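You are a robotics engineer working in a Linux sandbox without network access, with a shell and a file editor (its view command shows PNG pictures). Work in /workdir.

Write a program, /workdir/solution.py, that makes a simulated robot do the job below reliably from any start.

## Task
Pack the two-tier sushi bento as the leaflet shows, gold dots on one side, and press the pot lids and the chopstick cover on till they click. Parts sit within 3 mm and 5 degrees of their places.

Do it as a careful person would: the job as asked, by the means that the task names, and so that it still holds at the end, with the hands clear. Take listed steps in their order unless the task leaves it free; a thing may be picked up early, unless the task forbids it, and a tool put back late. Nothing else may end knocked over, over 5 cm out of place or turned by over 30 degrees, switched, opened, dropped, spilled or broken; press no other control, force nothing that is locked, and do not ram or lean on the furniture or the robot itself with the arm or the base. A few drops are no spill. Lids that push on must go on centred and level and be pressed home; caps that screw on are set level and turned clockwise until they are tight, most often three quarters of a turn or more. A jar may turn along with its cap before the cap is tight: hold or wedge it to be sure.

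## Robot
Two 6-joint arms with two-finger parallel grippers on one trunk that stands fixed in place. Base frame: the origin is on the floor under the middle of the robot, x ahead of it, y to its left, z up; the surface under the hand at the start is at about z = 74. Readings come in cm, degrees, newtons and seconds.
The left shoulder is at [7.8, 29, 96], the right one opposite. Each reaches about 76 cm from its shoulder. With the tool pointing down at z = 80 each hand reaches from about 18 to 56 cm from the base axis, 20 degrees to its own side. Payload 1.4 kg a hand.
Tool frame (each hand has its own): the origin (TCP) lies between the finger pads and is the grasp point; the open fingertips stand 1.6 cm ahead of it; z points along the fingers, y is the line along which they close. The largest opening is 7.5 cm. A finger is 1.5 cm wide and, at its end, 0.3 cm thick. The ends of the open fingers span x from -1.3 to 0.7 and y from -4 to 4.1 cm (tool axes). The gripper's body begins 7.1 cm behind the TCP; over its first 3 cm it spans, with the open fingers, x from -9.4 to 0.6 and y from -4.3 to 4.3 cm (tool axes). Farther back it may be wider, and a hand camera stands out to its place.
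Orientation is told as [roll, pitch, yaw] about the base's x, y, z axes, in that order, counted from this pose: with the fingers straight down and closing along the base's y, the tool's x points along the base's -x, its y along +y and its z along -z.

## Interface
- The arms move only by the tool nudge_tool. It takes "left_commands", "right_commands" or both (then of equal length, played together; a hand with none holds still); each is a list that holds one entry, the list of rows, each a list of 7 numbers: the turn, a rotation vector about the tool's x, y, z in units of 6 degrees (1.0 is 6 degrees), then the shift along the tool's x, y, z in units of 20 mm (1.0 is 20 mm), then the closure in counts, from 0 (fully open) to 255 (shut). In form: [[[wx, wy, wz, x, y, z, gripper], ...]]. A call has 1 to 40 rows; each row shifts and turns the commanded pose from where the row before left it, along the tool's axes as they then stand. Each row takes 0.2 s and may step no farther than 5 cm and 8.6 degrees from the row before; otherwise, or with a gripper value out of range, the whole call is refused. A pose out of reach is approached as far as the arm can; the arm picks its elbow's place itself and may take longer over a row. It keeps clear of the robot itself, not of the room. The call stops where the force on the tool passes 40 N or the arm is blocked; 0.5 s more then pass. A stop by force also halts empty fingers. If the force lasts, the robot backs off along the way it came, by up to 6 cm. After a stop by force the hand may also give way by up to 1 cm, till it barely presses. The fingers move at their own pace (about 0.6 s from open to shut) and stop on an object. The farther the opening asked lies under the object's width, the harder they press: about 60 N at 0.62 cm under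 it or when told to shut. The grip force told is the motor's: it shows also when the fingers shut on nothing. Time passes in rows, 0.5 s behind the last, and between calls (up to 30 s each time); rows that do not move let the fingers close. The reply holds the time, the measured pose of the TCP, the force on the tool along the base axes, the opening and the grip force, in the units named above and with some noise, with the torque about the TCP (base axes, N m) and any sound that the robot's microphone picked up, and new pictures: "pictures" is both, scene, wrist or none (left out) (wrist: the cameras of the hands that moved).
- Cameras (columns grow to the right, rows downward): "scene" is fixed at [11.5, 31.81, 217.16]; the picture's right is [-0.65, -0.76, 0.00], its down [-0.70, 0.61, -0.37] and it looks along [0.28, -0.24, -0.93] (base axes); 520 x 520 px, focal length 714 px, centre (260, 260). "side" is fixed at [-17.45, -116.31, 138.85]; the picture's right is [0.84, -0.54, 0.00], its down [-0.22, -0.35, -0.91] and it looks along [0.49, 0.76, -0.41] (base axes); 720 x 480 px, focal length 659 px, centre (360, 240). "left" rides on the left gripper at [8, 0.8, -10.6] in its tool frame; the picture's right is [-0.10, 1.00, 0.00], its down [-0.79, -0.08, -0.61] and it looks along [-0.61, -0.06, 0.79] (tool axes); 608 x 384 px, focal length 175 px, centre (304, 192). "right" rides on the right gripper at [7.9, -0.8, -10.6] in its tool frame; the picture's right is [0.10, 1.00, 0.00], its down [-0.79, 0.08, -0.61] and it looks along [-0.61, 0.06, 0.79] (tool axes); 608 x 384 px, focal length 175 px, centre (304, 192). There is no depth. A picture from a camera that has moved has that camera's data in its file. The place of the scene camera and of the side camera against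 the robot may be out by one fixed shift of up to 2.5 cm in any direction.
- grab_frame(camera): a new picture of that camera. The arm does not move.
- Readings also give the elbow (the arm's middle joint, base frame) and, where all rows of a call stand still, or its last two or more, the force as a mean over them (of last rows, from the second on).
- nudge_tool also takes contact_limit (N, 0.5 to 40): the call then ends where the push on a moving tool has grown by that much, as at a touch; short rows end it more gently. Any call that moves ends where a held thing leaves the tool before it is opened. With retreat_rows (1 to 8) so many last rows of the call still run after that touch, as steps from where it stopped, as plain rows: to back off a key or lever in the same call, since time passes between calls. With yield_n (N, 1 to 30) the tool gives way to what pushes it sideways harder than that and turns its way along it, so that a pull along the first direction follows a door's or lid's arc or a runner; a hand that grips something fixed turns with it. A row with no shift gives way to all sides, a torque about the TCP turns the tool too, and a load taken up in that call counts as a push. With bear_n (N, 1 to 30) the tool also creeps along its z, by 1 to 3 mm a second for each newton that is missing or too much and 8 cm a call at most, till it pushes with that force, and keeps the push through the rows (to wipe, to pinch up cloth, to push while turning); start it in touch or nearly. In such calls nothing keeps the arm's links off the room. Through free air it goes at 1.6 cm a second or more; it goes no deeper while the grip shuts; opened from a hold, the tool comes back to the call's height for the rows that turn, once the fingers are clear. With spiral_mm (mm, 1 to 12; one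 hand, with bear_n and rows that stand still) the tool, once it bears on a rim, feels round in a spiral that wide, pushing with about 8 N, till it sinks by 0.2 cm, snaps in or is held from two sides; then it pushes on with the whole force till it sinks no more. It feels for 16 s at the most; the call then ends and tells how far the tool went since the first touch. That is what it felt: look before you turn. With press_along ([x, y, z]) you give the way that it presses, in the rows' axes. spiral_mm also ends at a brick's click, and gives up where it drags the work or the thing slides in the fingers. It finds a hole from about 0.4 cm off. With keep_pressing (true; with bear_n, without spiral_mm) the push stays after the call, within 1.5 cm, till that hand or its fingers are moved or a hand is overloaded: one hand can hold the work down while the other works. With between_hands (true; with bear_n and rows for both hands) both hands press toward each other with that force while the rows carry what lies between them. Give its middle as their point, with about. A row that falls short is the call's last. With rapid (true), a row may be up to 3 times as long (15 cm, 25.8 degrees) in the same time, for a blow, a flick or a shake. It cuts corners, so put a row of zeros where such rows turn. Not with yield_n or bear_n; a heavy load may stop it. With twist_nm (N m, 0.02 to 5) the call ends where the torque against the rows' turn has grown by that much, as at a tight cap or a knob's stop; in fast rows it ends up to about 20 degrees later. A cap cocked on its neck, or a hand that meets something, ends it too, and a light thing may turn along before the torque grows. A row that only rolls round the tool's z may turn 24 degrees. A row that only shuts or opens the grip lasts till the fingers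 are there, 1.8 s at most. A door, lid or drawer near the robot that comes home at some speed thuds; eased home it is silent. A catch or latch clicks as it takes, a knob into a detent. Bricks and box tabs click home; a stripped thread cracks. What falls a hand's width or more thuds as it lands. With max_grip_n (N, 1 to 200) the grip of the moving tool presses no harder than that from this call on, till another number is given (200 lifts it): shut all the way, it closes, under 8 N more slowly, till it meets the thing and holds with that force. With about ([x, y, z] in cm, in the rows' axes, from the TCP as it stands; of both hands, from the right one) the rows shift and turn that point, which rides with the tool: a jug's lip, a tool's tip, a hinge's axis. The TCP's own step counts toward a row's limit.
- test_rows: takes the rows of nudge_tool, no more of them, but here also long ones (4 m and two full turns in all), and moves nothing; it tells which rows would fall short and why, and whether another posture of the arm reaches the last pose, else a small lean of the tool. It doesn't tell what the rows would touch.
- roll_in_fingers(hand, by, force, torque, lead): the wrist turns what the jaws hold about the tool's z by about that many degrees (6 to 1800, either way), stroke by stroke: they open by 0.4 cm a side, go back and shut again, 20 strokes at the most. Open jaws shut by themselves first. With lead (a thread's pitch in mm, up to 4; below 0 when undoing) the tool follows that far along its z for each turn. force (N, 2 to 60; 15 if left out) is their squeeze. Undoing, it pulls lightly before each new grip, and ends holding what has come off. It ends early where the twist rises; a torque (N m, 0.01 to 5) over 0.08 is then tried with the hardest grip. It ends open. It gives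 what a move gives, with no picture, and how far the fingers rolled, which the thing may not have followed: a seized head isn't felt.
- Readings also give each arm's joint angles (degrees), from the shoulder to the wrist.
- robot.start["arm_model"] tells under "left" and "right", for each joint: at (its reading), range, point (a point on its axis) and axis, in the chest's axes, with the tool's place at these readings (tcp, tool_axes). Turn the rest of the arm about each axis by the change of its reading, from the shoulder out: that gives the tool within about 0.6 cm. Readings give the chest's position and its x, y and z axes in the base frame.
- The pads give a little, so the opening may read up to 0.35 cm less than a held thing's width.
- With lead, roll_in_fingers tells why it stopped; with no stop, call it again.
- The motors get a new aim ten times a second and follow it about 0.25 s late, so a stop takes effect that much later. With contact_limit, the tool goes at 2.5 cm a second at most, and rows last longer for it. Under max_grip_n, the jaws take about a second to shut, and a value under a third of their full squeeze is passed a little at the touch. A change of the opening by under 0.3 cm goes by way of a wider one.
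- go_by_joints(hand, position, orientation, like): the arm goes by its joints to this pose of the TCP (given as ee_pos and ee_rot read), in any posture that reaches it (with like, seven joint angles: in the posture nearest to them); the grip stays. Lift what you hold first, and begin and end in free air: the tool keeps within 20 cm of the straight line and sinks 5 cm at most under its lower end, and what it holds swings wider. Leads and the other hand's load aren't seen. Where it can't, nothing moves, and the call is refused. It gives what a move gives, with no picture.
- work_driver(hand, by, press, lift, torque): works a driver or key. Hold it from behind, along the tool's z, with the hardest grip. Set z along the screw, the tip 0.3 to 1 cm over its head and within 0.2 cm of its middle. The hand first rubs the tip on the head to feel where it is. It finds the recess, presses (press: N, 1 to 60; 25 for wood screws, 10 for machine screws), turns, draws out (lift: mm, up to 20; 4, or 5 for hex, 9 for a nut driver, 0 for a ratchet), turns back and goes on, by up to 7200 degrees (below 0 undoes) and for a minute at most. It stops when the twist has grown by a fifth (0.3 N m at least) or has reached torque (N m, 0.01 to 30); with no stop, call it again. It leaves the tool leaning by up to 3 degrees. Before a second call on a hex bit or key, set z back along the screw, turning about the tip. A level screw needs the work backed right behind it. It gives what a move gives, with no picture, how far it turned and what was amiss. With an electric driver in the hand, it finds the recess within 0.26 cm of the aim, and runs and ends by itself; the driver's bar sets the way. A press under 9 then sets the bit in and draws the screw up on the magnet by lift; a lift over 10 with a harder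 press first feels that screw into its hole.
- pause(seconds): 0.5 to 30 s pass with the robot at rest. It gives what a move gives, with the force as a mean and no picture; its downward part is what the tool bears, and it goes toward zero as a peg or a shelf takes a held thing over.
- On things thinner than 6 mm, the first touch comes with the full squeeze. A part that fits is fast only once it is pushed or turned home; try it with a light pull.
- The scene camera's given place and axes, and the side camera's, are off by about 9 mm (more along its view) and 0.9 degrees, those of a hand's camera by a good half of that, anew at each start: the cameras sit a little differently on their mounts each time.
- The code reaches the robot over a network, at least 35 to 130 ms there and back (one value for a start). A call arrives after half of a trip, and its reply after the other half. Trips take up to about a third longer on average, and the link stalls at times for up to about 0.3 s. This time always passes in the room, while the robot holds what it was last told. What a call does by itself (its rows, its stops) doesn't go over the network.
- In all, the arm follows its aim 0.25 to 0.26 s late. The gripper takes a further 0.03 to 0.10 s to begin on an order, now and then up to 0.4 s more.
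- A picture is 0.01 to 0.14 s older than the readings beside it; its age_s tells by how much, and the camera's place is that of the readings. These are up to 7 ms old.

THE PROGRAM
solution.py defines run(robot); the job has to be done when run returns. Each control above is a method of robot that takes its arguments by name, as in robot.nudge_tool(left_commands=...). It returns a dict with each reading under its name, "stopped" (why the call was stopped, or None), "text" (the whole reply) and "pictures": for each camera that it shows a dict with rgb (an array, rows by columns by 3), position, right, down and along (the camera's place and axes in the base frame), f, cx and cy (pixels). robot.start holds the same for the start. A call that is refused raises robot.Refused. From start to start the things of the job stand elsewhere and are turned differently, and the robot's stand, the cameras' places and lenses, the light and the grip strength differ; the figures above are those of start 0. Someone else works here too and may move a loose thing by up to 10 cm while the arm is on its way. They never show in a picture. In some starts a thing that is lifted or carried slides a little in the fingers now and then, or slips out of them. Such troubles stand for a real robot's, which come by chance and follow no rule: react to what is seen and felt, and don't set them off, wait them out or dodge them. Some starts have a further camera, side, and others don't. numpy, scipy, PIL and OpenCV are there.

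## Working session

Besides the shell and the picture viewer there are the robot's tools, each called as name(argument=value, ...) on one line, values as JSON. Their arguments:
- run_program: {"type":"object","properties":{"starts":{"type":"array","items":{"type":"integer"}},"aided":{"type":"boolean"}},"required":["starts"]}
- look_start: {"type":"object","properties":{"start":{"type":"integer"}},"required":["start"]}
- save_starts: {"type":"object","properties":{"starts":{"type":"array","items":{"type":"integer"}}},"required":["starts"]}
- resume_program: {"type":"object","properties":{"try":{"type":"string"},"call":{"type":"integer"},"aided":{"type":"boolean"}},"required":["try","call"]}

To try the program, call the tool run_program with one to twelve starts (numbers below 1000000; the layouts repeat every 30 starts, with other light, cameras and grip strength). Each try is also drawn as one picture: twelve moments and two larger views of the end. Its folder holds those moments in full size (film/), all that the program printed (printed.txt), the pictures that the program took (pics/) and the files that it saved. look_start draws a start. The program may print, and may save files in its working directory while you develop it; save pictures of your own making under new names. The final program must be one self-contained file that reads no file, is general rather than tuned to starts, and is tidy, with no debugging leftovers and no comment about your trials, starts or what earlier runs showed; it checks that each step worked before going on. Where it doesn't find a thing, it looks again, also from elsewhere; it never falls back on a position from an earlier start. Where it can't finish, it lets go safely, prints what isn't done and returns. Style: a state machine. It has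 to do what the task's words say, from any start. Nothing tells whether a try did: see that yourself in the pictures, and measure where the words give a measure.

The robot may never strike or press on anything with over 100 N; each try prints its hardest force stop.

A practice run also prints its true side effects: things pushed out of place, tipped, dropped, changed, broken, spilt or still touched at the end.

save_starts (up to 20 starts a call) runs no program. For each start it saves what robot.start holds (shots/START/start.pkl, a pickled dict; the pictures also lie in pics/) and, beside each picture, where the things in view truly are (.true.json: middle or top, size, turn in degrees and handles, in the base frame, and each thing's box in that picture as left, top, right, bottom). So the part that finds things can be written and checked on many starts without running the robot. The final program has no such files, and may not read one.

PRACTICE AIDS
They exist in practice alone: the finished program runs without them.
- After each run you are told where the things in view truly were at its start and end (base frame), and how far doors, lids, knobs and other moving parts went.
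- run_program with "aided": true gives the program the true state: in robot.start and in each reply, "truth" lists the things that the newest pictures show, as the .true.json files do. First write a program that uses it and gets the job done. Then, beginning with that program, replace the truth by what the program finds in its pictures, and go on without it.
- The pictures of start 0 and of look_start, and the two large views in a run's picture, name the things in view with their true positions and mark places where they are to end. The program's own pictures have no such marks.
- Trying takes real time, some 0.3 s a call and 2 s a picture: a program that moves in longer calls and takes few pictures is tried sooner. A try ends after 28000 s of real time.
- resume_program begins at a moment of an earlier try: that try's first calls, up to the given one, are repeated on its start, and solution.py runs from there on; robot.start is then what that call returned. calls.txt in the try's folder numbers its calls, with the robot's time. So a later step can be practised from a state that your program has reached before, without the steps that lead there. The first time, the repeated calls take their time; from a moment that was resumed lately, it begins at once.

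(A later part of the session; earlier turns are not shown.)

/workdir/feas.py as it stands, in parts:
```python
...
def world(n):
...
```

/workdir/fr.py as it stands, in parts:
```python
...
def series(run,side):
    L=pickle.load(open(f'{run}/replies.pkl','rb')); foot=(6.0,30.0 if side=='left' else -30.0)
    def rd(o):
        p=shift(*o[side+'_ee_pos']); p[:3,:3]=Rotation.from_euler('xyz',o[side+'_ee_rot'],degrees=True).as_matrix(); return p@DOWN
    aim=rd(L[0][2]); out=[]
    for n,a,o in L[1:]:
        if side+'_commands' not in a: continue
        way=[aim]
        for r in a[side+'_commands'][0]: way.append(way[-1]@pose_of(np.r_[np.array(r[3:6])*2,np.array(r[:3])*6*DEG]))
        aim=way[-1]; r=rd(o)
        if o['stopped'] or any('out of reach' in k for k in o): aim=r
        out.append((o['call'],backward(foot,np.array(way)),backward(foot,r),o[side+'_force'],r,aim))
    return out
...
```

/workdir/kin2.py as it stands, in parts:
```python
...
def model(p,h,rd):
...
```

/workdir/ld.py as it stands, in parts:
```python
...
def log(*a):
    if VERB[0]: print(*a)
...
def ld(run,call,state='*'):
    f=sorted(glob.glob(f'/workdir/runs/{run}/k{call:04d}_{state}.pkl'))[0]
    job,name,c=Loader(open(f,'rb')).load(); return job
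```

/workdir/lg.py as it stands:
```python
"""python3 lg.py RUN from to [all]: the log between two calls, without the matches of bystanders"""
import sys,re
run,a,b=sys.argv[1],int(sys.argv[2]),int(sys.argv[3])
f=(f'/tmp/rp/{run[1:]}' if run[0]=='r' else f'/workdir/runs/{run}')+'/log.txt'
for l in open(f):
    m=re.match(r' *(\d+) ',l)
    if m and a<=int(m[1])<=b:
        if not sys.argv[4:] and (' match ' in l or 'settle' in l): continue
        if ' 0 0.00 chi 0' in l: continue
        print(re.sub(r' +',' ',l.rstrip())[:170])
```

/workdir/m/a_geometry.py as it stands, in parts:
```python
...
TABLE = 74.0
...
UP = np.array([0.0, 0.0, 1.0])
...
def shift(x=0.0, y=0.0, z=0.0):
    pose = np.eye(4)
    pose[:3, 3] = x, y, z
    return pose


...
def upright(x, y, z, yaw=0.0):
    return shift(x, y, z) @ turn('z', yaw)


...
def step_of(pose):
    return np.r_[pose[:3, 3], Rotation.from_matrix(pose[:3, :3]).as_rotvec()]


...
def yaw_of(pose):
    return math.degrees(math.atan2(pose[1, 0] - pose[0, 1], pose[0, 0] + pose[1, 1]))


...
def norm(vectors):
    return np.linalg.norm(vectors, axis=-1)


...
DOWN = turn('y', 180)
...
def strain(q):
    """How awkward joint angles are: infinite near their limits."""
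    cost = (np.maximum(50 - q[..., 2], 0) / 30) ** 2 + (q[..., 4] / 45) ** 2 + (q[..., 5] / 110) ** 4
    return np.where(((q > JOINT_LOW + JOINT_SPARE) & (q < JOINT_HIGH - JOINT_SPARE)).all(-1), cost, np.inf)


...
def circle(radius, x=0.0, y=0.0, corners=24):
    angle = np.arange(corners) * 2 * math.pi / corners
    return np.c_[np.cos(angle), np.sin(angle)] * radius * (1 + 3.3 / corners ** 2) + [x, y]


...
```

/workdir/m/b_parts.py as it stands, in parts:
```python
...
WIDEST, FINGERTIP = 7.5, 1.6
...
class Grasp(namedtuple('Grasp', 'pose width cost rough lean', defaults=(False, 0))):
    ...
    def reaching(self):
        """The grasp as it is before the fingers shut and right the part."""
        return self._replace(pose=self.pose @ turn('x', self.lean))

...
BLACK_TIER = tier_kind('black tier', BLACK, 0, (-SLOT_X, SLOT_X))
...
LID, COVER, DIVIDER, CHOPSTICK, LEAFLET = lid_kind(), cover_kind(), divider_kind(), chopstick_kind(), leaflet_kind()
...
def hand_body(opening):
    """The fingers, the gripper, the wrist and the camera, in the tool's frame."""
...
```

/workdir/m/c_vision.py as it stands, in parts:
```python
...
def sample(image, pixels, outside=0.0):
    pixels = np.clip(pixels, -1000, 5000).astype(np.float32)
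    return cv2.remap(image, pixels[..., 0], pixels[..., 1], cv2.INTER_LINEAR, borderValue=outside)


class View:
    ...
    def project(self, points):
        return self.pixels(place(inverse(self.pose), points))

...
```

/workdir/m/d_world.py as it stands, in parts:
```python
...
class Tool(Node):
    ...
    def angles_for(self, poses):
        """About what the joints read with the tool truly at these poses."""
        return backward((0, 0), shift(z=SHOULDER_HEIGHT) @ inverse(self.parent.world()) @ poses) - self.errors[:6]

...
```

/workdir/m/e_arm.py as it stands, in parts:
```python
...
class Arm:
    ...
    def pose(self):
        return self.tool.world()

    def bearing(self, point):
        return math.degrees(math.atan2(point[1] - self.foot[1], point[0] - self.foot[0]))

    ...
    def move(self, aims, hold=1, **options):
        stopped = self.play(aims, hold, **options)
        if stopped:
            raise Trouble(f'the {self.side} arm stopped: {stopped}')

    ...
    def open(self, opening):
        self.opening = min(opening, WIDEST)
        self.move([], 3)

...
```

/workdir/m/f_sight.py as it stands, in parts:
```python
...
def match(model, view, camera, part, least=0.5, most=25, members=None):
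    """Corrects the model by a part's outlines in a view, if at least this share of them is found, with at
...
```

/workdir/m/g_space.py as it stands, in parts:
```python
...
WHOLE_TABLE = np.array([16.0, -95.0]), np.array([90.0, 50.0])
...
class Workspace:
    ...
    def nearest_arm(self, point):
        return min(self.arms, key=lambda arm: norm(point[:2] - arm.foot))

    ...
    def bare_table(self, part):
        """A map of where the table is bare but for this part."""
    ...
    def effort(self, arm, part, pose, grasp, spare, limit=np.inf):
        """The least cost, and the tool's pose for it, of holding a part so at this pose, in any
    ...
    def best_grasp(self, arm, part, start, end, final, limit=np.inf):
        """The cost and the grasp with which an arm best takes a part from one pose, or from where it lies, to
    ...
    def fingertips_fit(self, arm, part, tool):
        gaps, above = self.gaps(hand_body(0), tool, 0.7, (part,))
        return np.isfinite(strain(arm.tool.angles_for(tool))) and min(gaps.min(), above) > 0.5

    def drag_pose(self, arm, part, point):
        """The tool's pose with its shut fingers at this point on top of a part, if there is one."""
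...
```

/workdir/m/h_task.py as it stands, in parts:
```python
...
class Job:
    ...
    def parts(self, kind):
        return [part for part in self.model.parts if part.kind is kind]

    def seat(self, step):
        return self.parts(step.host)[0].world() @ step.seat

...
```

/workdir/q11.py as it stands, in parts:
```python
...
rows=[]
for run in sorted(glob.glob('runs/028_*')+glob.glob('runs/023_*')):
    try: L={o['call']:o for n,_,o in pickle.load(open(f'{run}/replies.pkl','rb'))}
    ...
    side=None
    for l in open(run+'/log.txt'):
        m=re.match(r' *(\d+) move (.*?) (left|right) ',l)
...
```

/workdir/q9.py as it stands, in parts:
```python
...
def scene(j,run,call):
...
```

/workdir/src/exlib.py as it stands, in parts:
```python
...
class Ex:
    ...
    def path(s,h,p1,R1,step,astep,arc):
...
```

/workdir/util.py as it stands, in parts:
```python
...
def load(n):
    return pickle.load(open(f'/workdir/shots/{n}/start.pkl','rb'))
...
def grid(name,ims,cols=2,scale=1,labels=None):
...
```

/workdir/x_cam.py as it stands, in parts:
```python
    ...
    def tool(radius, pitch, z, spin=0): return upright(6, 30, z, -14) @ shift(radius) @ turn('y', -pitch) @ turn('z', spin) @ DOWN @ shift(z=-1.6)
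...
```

View /workdir/v/a.png

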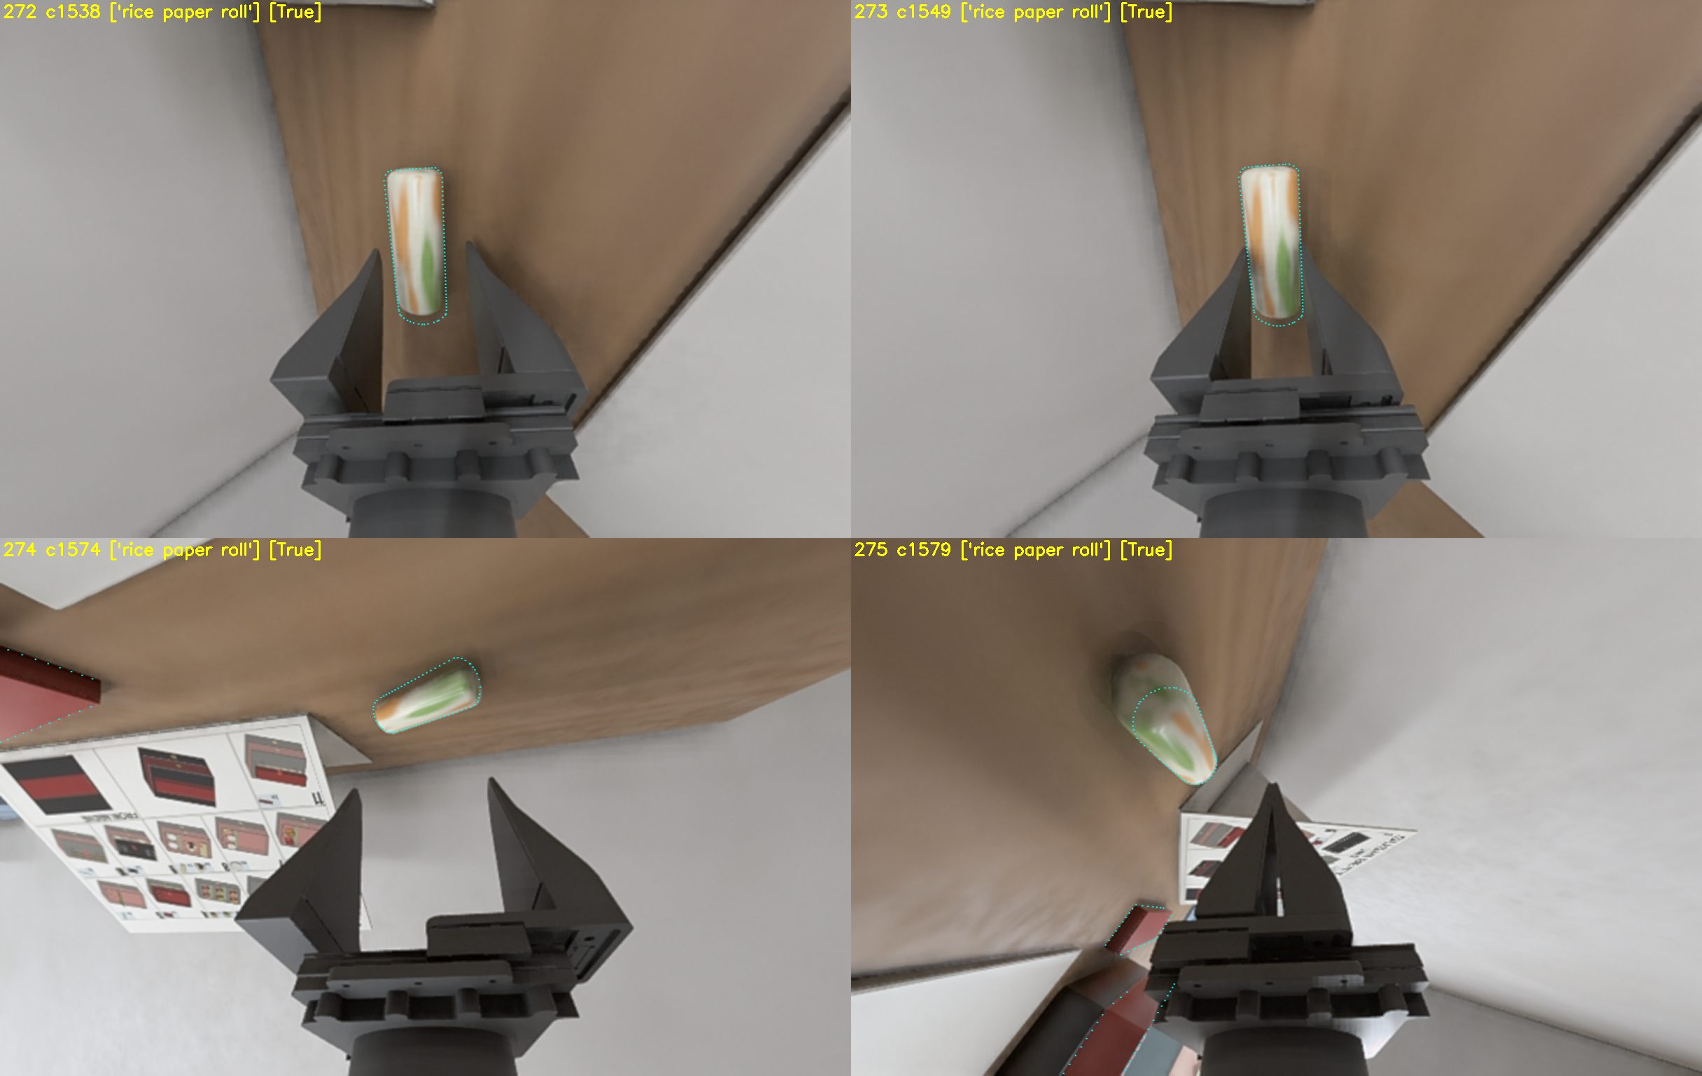

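```bash
cd /workdir && cat ld.py q9.py; ls runs/028_start18/pics | grep scene | tail -30 | tr '\n' ' '; ls runs/028_start18/k15*
```

```text
"""load(run, checkpoint) -> job, with the present code"""
import sys,pickle,glob
src=''.join(open(f).read() for f in sorted(glob.glob('/workdir/m/*.py')))+open('/workdir/dev.py').read()
exec(compile(src,'all','exec'))
def log(*a):
    if VERB[0]: print(*a)
VERB=[False]
def snap(*a): pass
DEV['robot']=None
def ld(run,call,state='*'):
    f=sorted(glob.glob(f'/workdir/runs/{run}/k{call:04d}_{state}.pkl'))[0]
    job,name,c=Loader(open(f,'rb')).load(); return job
from ld import *
import lib
def scene(j,run,call):
    import json
    from PIL import Image
    L=pickle.load(open(f'/workdir/runs/{run}/replies.pkl','rb')); F=sorted(glob.glob(f'/workdir/runs/{run}/pics/*_scene.png'),key=lambda f:int(os.path.basename(f).split('_')[0])); k=0
    for n,a,o in L:
        if 'scene' in o['pictures']:
            if o['call']<=call: pic=dict(o['pictures']['scene'],rgb=np.array(Image.open(F[k]))[...,:3])
            k+=1
    j.space.scene=View(pic,j.space.overhead_gain,j.space.overhead.world()); j.space.look_from_above=lambda:None
if __name__=='__main__':
  for run,call,kind in (('026_start13',48,CHILLI_POT),('026_start13',73,MAKI['cabbage']),('026_start1',83,MAKI['carrot']),('026_start18',78,ROLL)):
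    j=ld(run,call); scene(j,run,call); sp=j.space; far=lambda p:min(math.dist(p.world()[:2,3],a.foot) for a in sp.arms); p=max(j.parts(kind),key=far); a=sp.nearest_arm(p.world()[:3,3])
    print(run,p,p.world()[:3,3],far(p),'stand',a.tool.parent.world()[:3,3],a.tool.errors[:6])
    for x in (2.2,1.8,1.3,1,.7):
        t=sp.drag_pose(a,p,(upright(*p.world()[:3,3],a.bearing(p.world()[:3,3]))@shift(x,0,p.kind.height+.3))[:3,3]); print('  ',x,t is not None and a.tool.angles_for(t))
    try:
        t0=time.time(); T=sp.drag_plan(a,p); print('   plan',len(T),((T[0]@shift(z=1.6))-p.world())[:3,3],(T[-1]-T[0])[:3,3],time.time()-t0)
    except Trouble as e: print(e)
1395_scene.json 1395_scene.png 1495_scene.json 1495_scene.png 1577_scene.json 1577_scene.png 1639_scene.json 1639_scene.png 1644_scene.json 1644_scene.png 1648_scene.json 1648_scene.png 1653_scene.json 1653_scene.png 1657_scene.json 1657_scene.png 224_scene.json 224_scene.png 333_scene.json 333_scene.png 454_scene.json 454_scene.png 555_scene.json 555_scene.png 693_scene.json 693_scene.png 791_scene.json 791_scene.png 898_scene.json 898_scene.png runs/028_start18/k1502_RELEASE.pkl
runs/028_start18/k1507_CHECK.pkl
runs/028_start18/k1509_CHOOSE.pkl
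runs/028_start18/k1509_LOCATE.pkl
runs/028_start18/k1512_PLAN.pkl
runs/028_start18/k1514_APPROACH.pkl
runs/028_start18/k1537_GRASP.pkl
runs/028_start18/k1549_LAY_ASIDE.pkl
runs/028_start18/k1561_PUT_BACK.pkl
runs/028_start18/k1561_RECOVER.pkl
runs/028_start18/k1570_RECOVER.pkl
runs/028_start18/k1574_PLAN.pkl
runs/028_start18/k1576_DRAW_NEARER.pkl
runs/028_start18/k1579_RECOVER.pkl
runs/028_start18/k1581_CHOOSE.pkl
runs/028_start18/k1581_LOCATE.pkl
runs/028_start18/k1583_PLAN.pkl
runs/028_start18/k1585_DRAW_NEARER.pkl
runs/028_start18/k1588_RECOVER.pkl
runs/028_start18/k1590_CHOOSE.pkl
runs/028_start18/k1590_LOCATE.pkl
runs/028_start18/k1592_PLAN.pkl
runs/028_start18/k1594_DRAW_NEARER.pkl
runs/028_start18/k1597_FINISH.pkl
```

```bash
cd /workdir && cat > q12.py <<'E'
from q9 import *
from util import grid
ims=[]
for run,call,st in (('028_start18',1514,'APPROACH'),('028_start17',None,None),('028_start9',1766,'DRAW_NEARER')):
    if call is None:
        f=sorted(glob.glob(f'runs/{run}/k0[34]*_LAY_ASIDE.pkl'))[-1]; call=int(os.path.basename(f)[1:5]); st='LAY_ASIDE'
    j=ld(run,call,st); scene(j,run,call); sp=j.space; v=sp.scene
    xs,ys=(np.arange(a,b,0.125,np.float32) for a,b in zip(*WHOLE_TABLE))
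    P=np.stack(np.broadcast_arrays(xs[None],ys[:,None],TABLE),-1); top=np.clip(sample(v.rgb,v.project(P)),0,255).astype(np.uint8)
    b=cv2.resize(sp.bare_table(j.part),top.shape[1::-1],interpolation=0)
    im=top.copy(); cs,_=cv2.findContours(b,cv2.RETR_LIST,cv2.CHAIN_APPROX_NONE); cv2.drawContours(im,cs,-1,(0,255,255),1)
    if j.move.seat is not None and j.move.host is None: cv2.circle(im,tuple(((j.move.seat[:2,3]-WHOLE_TABLE[0])*8).astype(int)),14,(255,0,255),2)
    print(run,call,j.part,j.move.seat[:3,3] if j.move.seat is not None else None)
    ims.append(im[::-1][:900])
grid('a',ims,3,1)
E
python q12.py; python lg.py 028_start17 385 412 | grep -vE "route|snap|TRUTH (bl|red)" | cut -c1-200
```

```text
028_start18 1514 rice paper roll [45. 16. 74.]
028_start17 448 carrot maki [32.  -8.5 74. ]
028_start9 1766 chopstick cover [0. 0. 1.]
 385 rise [-0.29 0.14 0.09]
 386 rise [ 0.42 -0.08 4.19]
 387 TRUTH carrot maki [ 1.54 -0.28 -0.11] yaw -0.0 lean 1.4/2
 387 in hand [ 0.23 -0.04 0.98 -1.93 1.9 -2.03]
 387 STATE LAY_ASIDE 20 carrot maki real 729
 388 swing left 25 [-59.24 39.09 93.61 2.35 0.45 -1.96] lead [ 0.57 -1.19 0.81]
 391 descend 5.53 aside 0.37 held 1.33 1.09 [0.0, 0.3, -1.7]
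 392 descend 5.15 aside 0.06 held 1.24 1.06 [0.0, -0.8, -0.8]
 393 descend 4.69 aside 0.05 held 1.28 1.10 [-0.3, 0.7, -0.3]
 394 descend 4.06 aside 0.10 held 1.20 0.95 [0.2, -0.1, -0.1]
 395 descend 3.41 aside 0.21 held 1.04 0.84 [0.5, 1.0, 0.1]
 396 descend 2.91 aside 0.03 held 1.01 0.80 [0.3, -0.2, -0.5]
 397 descend 2.42 aside 0.10 held 1.11 0.80 [0.5, -0.1, 0.1]
 398 descend 2.12 aside 0.11 held 1.23 0.99 [-0.3, -0.2, -0.1]
 399 descend 1.61 aside 0.05 held 1.27 0.97 [-0.8, 1.0, -0.8]
 400 descend 1.01 aside 0.06 held 1.31 0.86 [-0.6, -0.5, -0.1]
 401 descend 0.55 aside 0.02 held 1.33 0.89 [-0.4, -0.4, -0.2]
 402 descend 0.51 aside 0.10 held 1.56 1.41 [-0.1, 0.5, 0.9]
 403 TROUBLE the carrot maki meets something on its way down
 403 STATE RECOVER 20 carrot maki real 743
 403 STATE PUT_BACK 20 carrot maki real 743
 405 REPLY stopped in row 23 (left hand): the arm was blocked; the commanded pose is now the measured one [] {'stopped in row 23 (left hand)': 'the arm was blocked; the c
 405 TROUBLE the left arm stopped: stopped in row 23 (left hand): the arm was blocked; the commanded pose is now the measured one
 405 STATE RECOVER 20 carrot maki real 748
 405 STATE PUT_BACK 20 carrot maki real 748
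 406 swing left 9 [-21.91 82.92 9.74 38.69 -1.02 -3.36] lead [ 0.05 -0.03 0.12]
 407 descend 2.64 aside 0.08 held 0.04 0.22 [-0.5, -0.4, 0.0]
 408 descend 1.92 aside 0.04 held 0.01 -0.22 [1.0, -0.5, -0.6]
 409 descend 0.53 aside 0.33 held 0.35 -0.87 [1.3, -0.9, -0.6]
 410 descend 1.00 aside 0.10 held 0.38 0.09 [-3.8, 2.4, 0.5]
 411 descend -0.22 aside 0.11 held 0.22 -0.34 [1.3, -0.2, 1.1]
 412 descend 0.01 aside 0.29 held 0.14 0.36 [-2.3, 1.5, 1.1]
```

View /workdir/v/a.png

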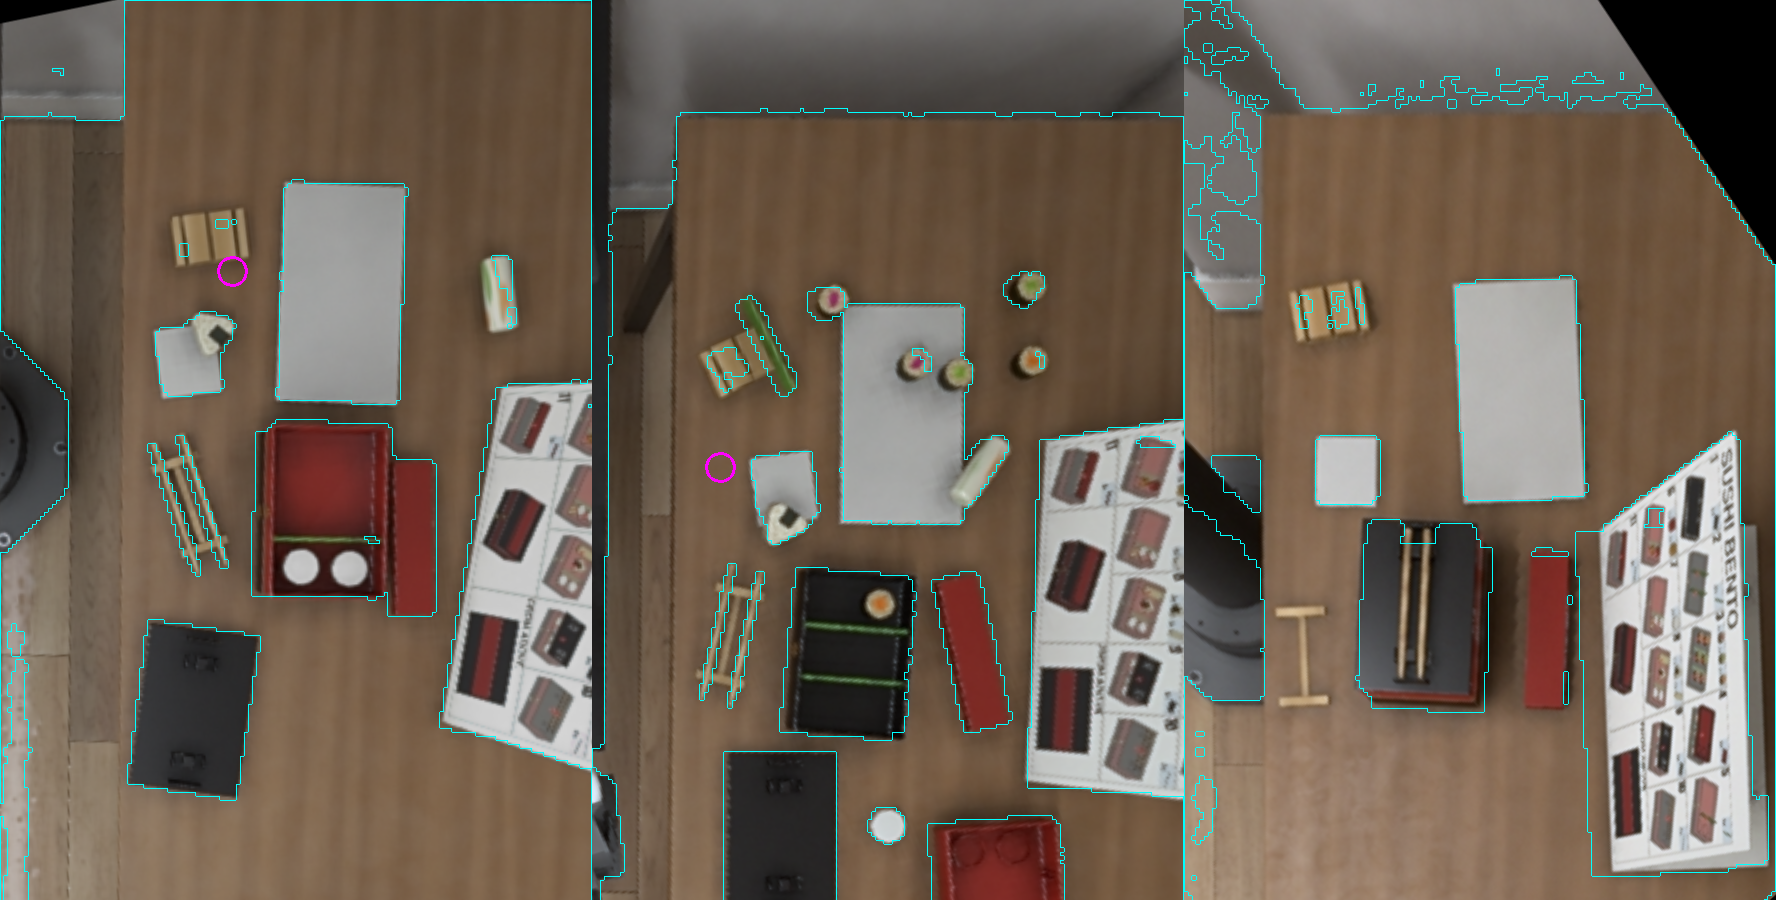

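```bash
cd /workdir && cat > q13.py <<'E'
from q9 import *
run,call='028_start9',1766
j=ld(run,call,'DRAW_NEARER'); scene(j,run,call); sp=j.space; p=j.part; a=sp.nearest_arm(p.world()[:3,3])
print(p.world()[:3,3],yaw_of(p.world()),a.side,math.dist(p.world()[:2,3],a.foot),[ (str(q),q.world()[:3,3],yaw_of(q.world())) for q in j.parts(LEAFLET)+j.parts(BLACK_TIER)])
print('gaps',sp.gaps(p.kind.hull,p.world(),3,(p,))[0])
for spot in p.kind.spots:
    t=sp.drag_pose(a,p,(upright(*p.world()[:3,3],yaw_of(p.world()))@shift(*spot))[:3,3]+.3*UP); print(spot,t is not None and a.tool.angles_for(t))
seat=j.seat(j.step)
for arm in sp.arms:
    print(arm.side,'pick',[ (g.cost, step_of(g.pose@DOWN)*[1,1,1,57,57,57]) for g in p.kind.grasps if np.isfinite(sp.effort(arm,p,p.world(),g.reaching(),1.6)[0])][:5])
for g in p.kind.grasps:
    tools=p.world()@p.kind.turns@g.reaching().pose; q=a.tool.angles_for(tools); s=strain(q); k=s.argmin()
    if np.isfinite(s[k]):
        gaps,above=sp.gaps(hand_body(6.3),tools[k],0.6,()); print(step_of(g.pose@DOWN)*[1,1,1,57,57,57],q[k],gaps,above)
E
python q13.py | cut -c1-220; cat > q14.py <<'E'
import sys; from fr import *
D=[]
for run in sorted(glob.glob('runs/028_*')):
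    L={o['call']:(a,o) for n,a,o in pickle.load(open(f'{run}/replies.pkl','rb'))}
    for l in open(run+'/log.txt'):
        m=re.match(r' *(\d+) +swing (left|right)',l)
        if m and int(m[1])+1 in L:
            c=int(m[1]); s=m[2]; a,o=L[c+1]
            if s+'_commands' in a and not np.abs(np.array(a[s+'_commands'][0])[:,:6]).max()>1e-6: D.append(np.linalg.norm(np.subtract(o[s+'_ee_pos'],L[c][1][s+'_ee_pos'])))
print(len(D),np.percentile(D,[50,75,90,97,99,100]))
E
python q14.py
```

```text
[ 61.45 -29.22  73.97] 87.81390238729708 right 55.451329335125976 [('leaflet', array([ 73.59, -37.86,  74.  ]), -87.5), ('black tier', array([ 46.74, -28.4 ,  74.06]), -91.95511038979873)]
gaps [ 3.   -0.53  3.    3.    3.    3.    3.    3.    3.  ]
(-8.4, 0, 1.8) [-17.5   60.67  57.94  35.91  20.5  -58.79]
(8.4, 0, 1.8) [ 6.32 62.36 46.89 51.81 21.78 70.63]
(-8.4, 1.3, 1.8) [-15.89  61.39  51.93  43.63  29.32  12.76]
(8.4, 1.3, 1.8) [ 6.16 66.33 37.2  66.85 23.38 87.85]
(-8.4, -1.3, 1.8) [-6.46 59.21 54.34 38.88  5.77 39.03]
(8.4, -1.3, 1.8) [11.55 61.3  50.45 44.48  4.48 68.39]
right pick []
left pick []
[-0.05  0.    2.1   0.   -4.97  0.  ] [ -1.59  71.91  29.03  70.66  -6.54 -92.19] [ 0.6  -0.46  0.6   0.37  0.6   0.4   0.6   0.6   0.6   0.6   0.6   0.6   0.6   0.6   0.6   0.6   0.6   0.6 ] -0.254996757683827
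[-0.05  0.    2.1   0.   -4.97  0.  ] [ 4.63 73.25 26.37 71.48  1.94 79.62] [ 0.6  -0.41  0.6   0.37  0.6   0.4   0.6   0.6   0.6   0.6   0.6   0.6   0.6   0.6   0.6   0.6   0.6   0.6 ] -0.25455474935080247
[-2.05  0.    2.1   0.   -4.97  0.  ] [  0.55  72.23  28.37  71.19  -6.98 -94.3 ] [ 0.6  -0.6   0.6   0.36  0.6   0.4   0.6   0.6   0.6   0.6   0.6   0.6   0.6   0.6   0.6   0.6   0.6   0.6 ] -0.2559754412595794
[-2.05  0.    2.1   0.   -4.97  0.  ] [ 2.51 72.43 28.02 70.79  2.39 81.71] [ 0.6  -0.26  0.6   0.38  0.6   0.4   0.6   0.6   0.6   0.6   0.6   0.6   0.6   0.6   0.6   0.6   0.6   0.6 ] -0.2535760657750359
[ 1.95  0.    2.1   0.   -4.97  0.  ] [ -3.74  71.93  29.01  70.49  -6.11 -90.08] [ 0.6  -0.31  0.6   0.37  0.6   0.4   0.6   0.6   0.6   0.6   0.6   0.6   0.6   0.6   0.6   0.6   0.6   0.6 ] -0.25401807410807464
[ 1.95  0.    2.1   0.   -4.97  0.  ] [ 6.74 74.51 23.82 72.64  1.49 77.56] [ 0.6  -0.55  0.6   0.37  0.6   0.4   0.6   0.6   0.6   0.6   0.6   0.6   0.6   0.6   0.6   0.6   0.6   0.6 ] -0.25553343292655484
[-4.05  0.    2.1   0.   -4.97  0.  ] [  2.69  72.92  26.98  72.1   -7.4  -96.41] [ 0.6  -0.74  0.6   0.36  0.6   0.4   0.6   0.6   0.6   0.6   0.6   0.6   0.6   0.6   0.6   0.6   0.6   0.6 ] -0.25695412483534597
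[-4.05  0.    2.1   0.   -4.97  0.  ] [ 0.36 71.98 28.9  70.51  2.83 83.81] [ 0.6  -0.22  0.6   0.38  0.6   0.4   0.6   0.6   0.6   0.6   0.6   0.6   0.6   0.6   0.6   0.6   0.6   0.6 ] -0.2525973821992835
[ 3.95  0.    2.1   0.   -4.97  0.  ] [ -5.88  72.29  28.29  70.69  -5.66 -87.98] [ 0.6  -0.26  0.6   0.37  0.6   0.4   0.6   0.6   0.6   0.6   0.6   0.6   0.6   0.6   0.6   0.6   0.6   0.6 ] -0.25303939053230806
[ 3.95  0.    2.1   0.   -4.97  0.  ] [ 8.83 76.39 20.05 74.44  1.05 75.52] [ 0.6  -0.69  0.6   0.36  0.6   0.4   0.6   0.6   0.6   0.6   0.6   0.6   0.6   0.6   0.6   0.6   0.6   0.6 ] -0.2565121165023072
[-6.05  0.    2.1   0.   -4.97  0.  ] [  4.82  74.03  24.74  73.46  -7.81 -98.5 ] [ 0.6  -0.88  0.6   0.35  0.6   0.4   0.6   0.6   0.6   0.6   0.6   0.6   0.6   0.6   0.6   0.6   0.6   0.6 ] -0.25793280841109834
[-6.05  0.    2.1   0.   -4.97  0.  ] [-1.78 71.88 29.09 70.59  3.27 85.91] [ 0.6  -0.18  0.6   0.38  0.6   0.4   0.6   0.6   0.6   0.6   0.6   0.6   0.6   0.6   0.6   0.6   0.6   0.6 ] -0.25161869862353115
[ 5.95  0.    2.1   0.   -4.97  0.  ] [ -8.02  73.01  26.84  71.28  -5.21 -85.89] [ 0.6  -0.23  0.6   0.38  0.6   0.4   0.6   0.6   0.6   0.6   0.6   0.6   0.6   0.6   0.6   0.6   0.6   0.6 ] -0.2520607069565557
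[ 5.95  0.    2.1   0.   -4.97  0.  ] [10.89 79.31 14.13 77.36  0.6  73.5 ] [ 0.6  -0.83  0.6   0.36  0.6   0.4   0.6   0.6   0.6   0.6   0.6   0.6   0.6   0.6   0.6   0.6   0.6   0.6 ] -0.2574908000780738
1368 [0.01 0.01 0.05 0.15 0.33 1.23]
```

```bash
cd /workdir && cat > q13.py <<'E'
from q9 import *
run,call='028_start9',1766
j=ld(run,call,'DRAW_NEARER'); scene(j,run,call); sp=j.space; p=j.part; a=sp.nearest_arm(p.world()[:3,3])
for spot in p.kind.spots[:2]:
    t=sp.drag_pose(a,p,(upright(*p.world()[:3,3],yaw_of(p.world()))@shift(*spot))[:3,3]+.3*UP)
    for way in ((-2,0,0),(-2,2,0),(-2,-2,0),(0,2,0),(-4,0,0)):
        pose=shift(*way)@p.world(); tips=(t@shift(z=FINGERTIP))[:3,3]
        at = upright(*tips + way, a.bearing(tips + way) - a.bearing(tips)) @ shift(*-tips) @ t
        print(spot,way,sp.gaps(p.kind.hull,pose,.6,(p,))[0],sp.fingertips_fit(a,p,at),sp.best_grasp(a,p,pose,pose,True)[0])
print([(str(q),q.world()[:3,3]) for q in sp.model.parts if q.parent is None])
E
python q13.py | cut -c1-260; grep -n "found leaflet" runs/028_start9/log.txt
```

```text
(-8.4, 0, 1.8) (-2, 0, 0) [0.6 0.6 0.6 0.6 0.6 0.6 0.6] False inf
(-8.4, 0, 1.8) (-2, 2, 0) [0.6 0.6 0.6 0.6 0.6 0.6 0.6] False inf
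(-8.4, 0, 1.8) (-2, -2, 0) [0.6 0.6 0.6 0.6 0.6 0.6 0.6] False inf
(-8.4, 0, 1.8) (0, 2, 0) [ 0.6  -0.61  0.6   0.6   0.6 ] False inf
(-8.4, 0, 1.8) (-4, 0, 0) [0.6 0.6 0.6 0.6 0.6 0.6 0.6 0.6 0.6 0.6 0.6 0.6] False inf
(8.4, 0, 1.8) (-2, 0, 0) [0.6 0.6 0.6 0.6 0.6 0.6 0.6] False inf
(8.4, 0, 1.8) (-2, 2, 0) [0.6 0.6 0.6 0.6 0.6 0.6 0.6] False inf
(8.4, 0, 1.8) (-2, -2, 0) [0.6 0.6 0.6 0.6 0.6 0.6 0.6] False inf
(8.4, 0, 1.8) (0, 2, 0) [ 0.6  -0.61  0.6   0.6   0.6 ] True inf
(8.4, 0, 1.8) (-4, 0, 0) [0.6 0.6 0.6 0.6 0.6 0.6 0.6 0.6 0.6 0.6 0.6 0.6] False inf
[('leaflet', array([ 73.59, -37.86,  74.  ])), ('black tier', array([ 46.74, -28.4 ,  74.06])), ('chopstick cover', array([ 61.45, -29.22,  73.97]))]
6:   3 found leaflet [  0.69  73.59 -37.86 -87.5 ]
```

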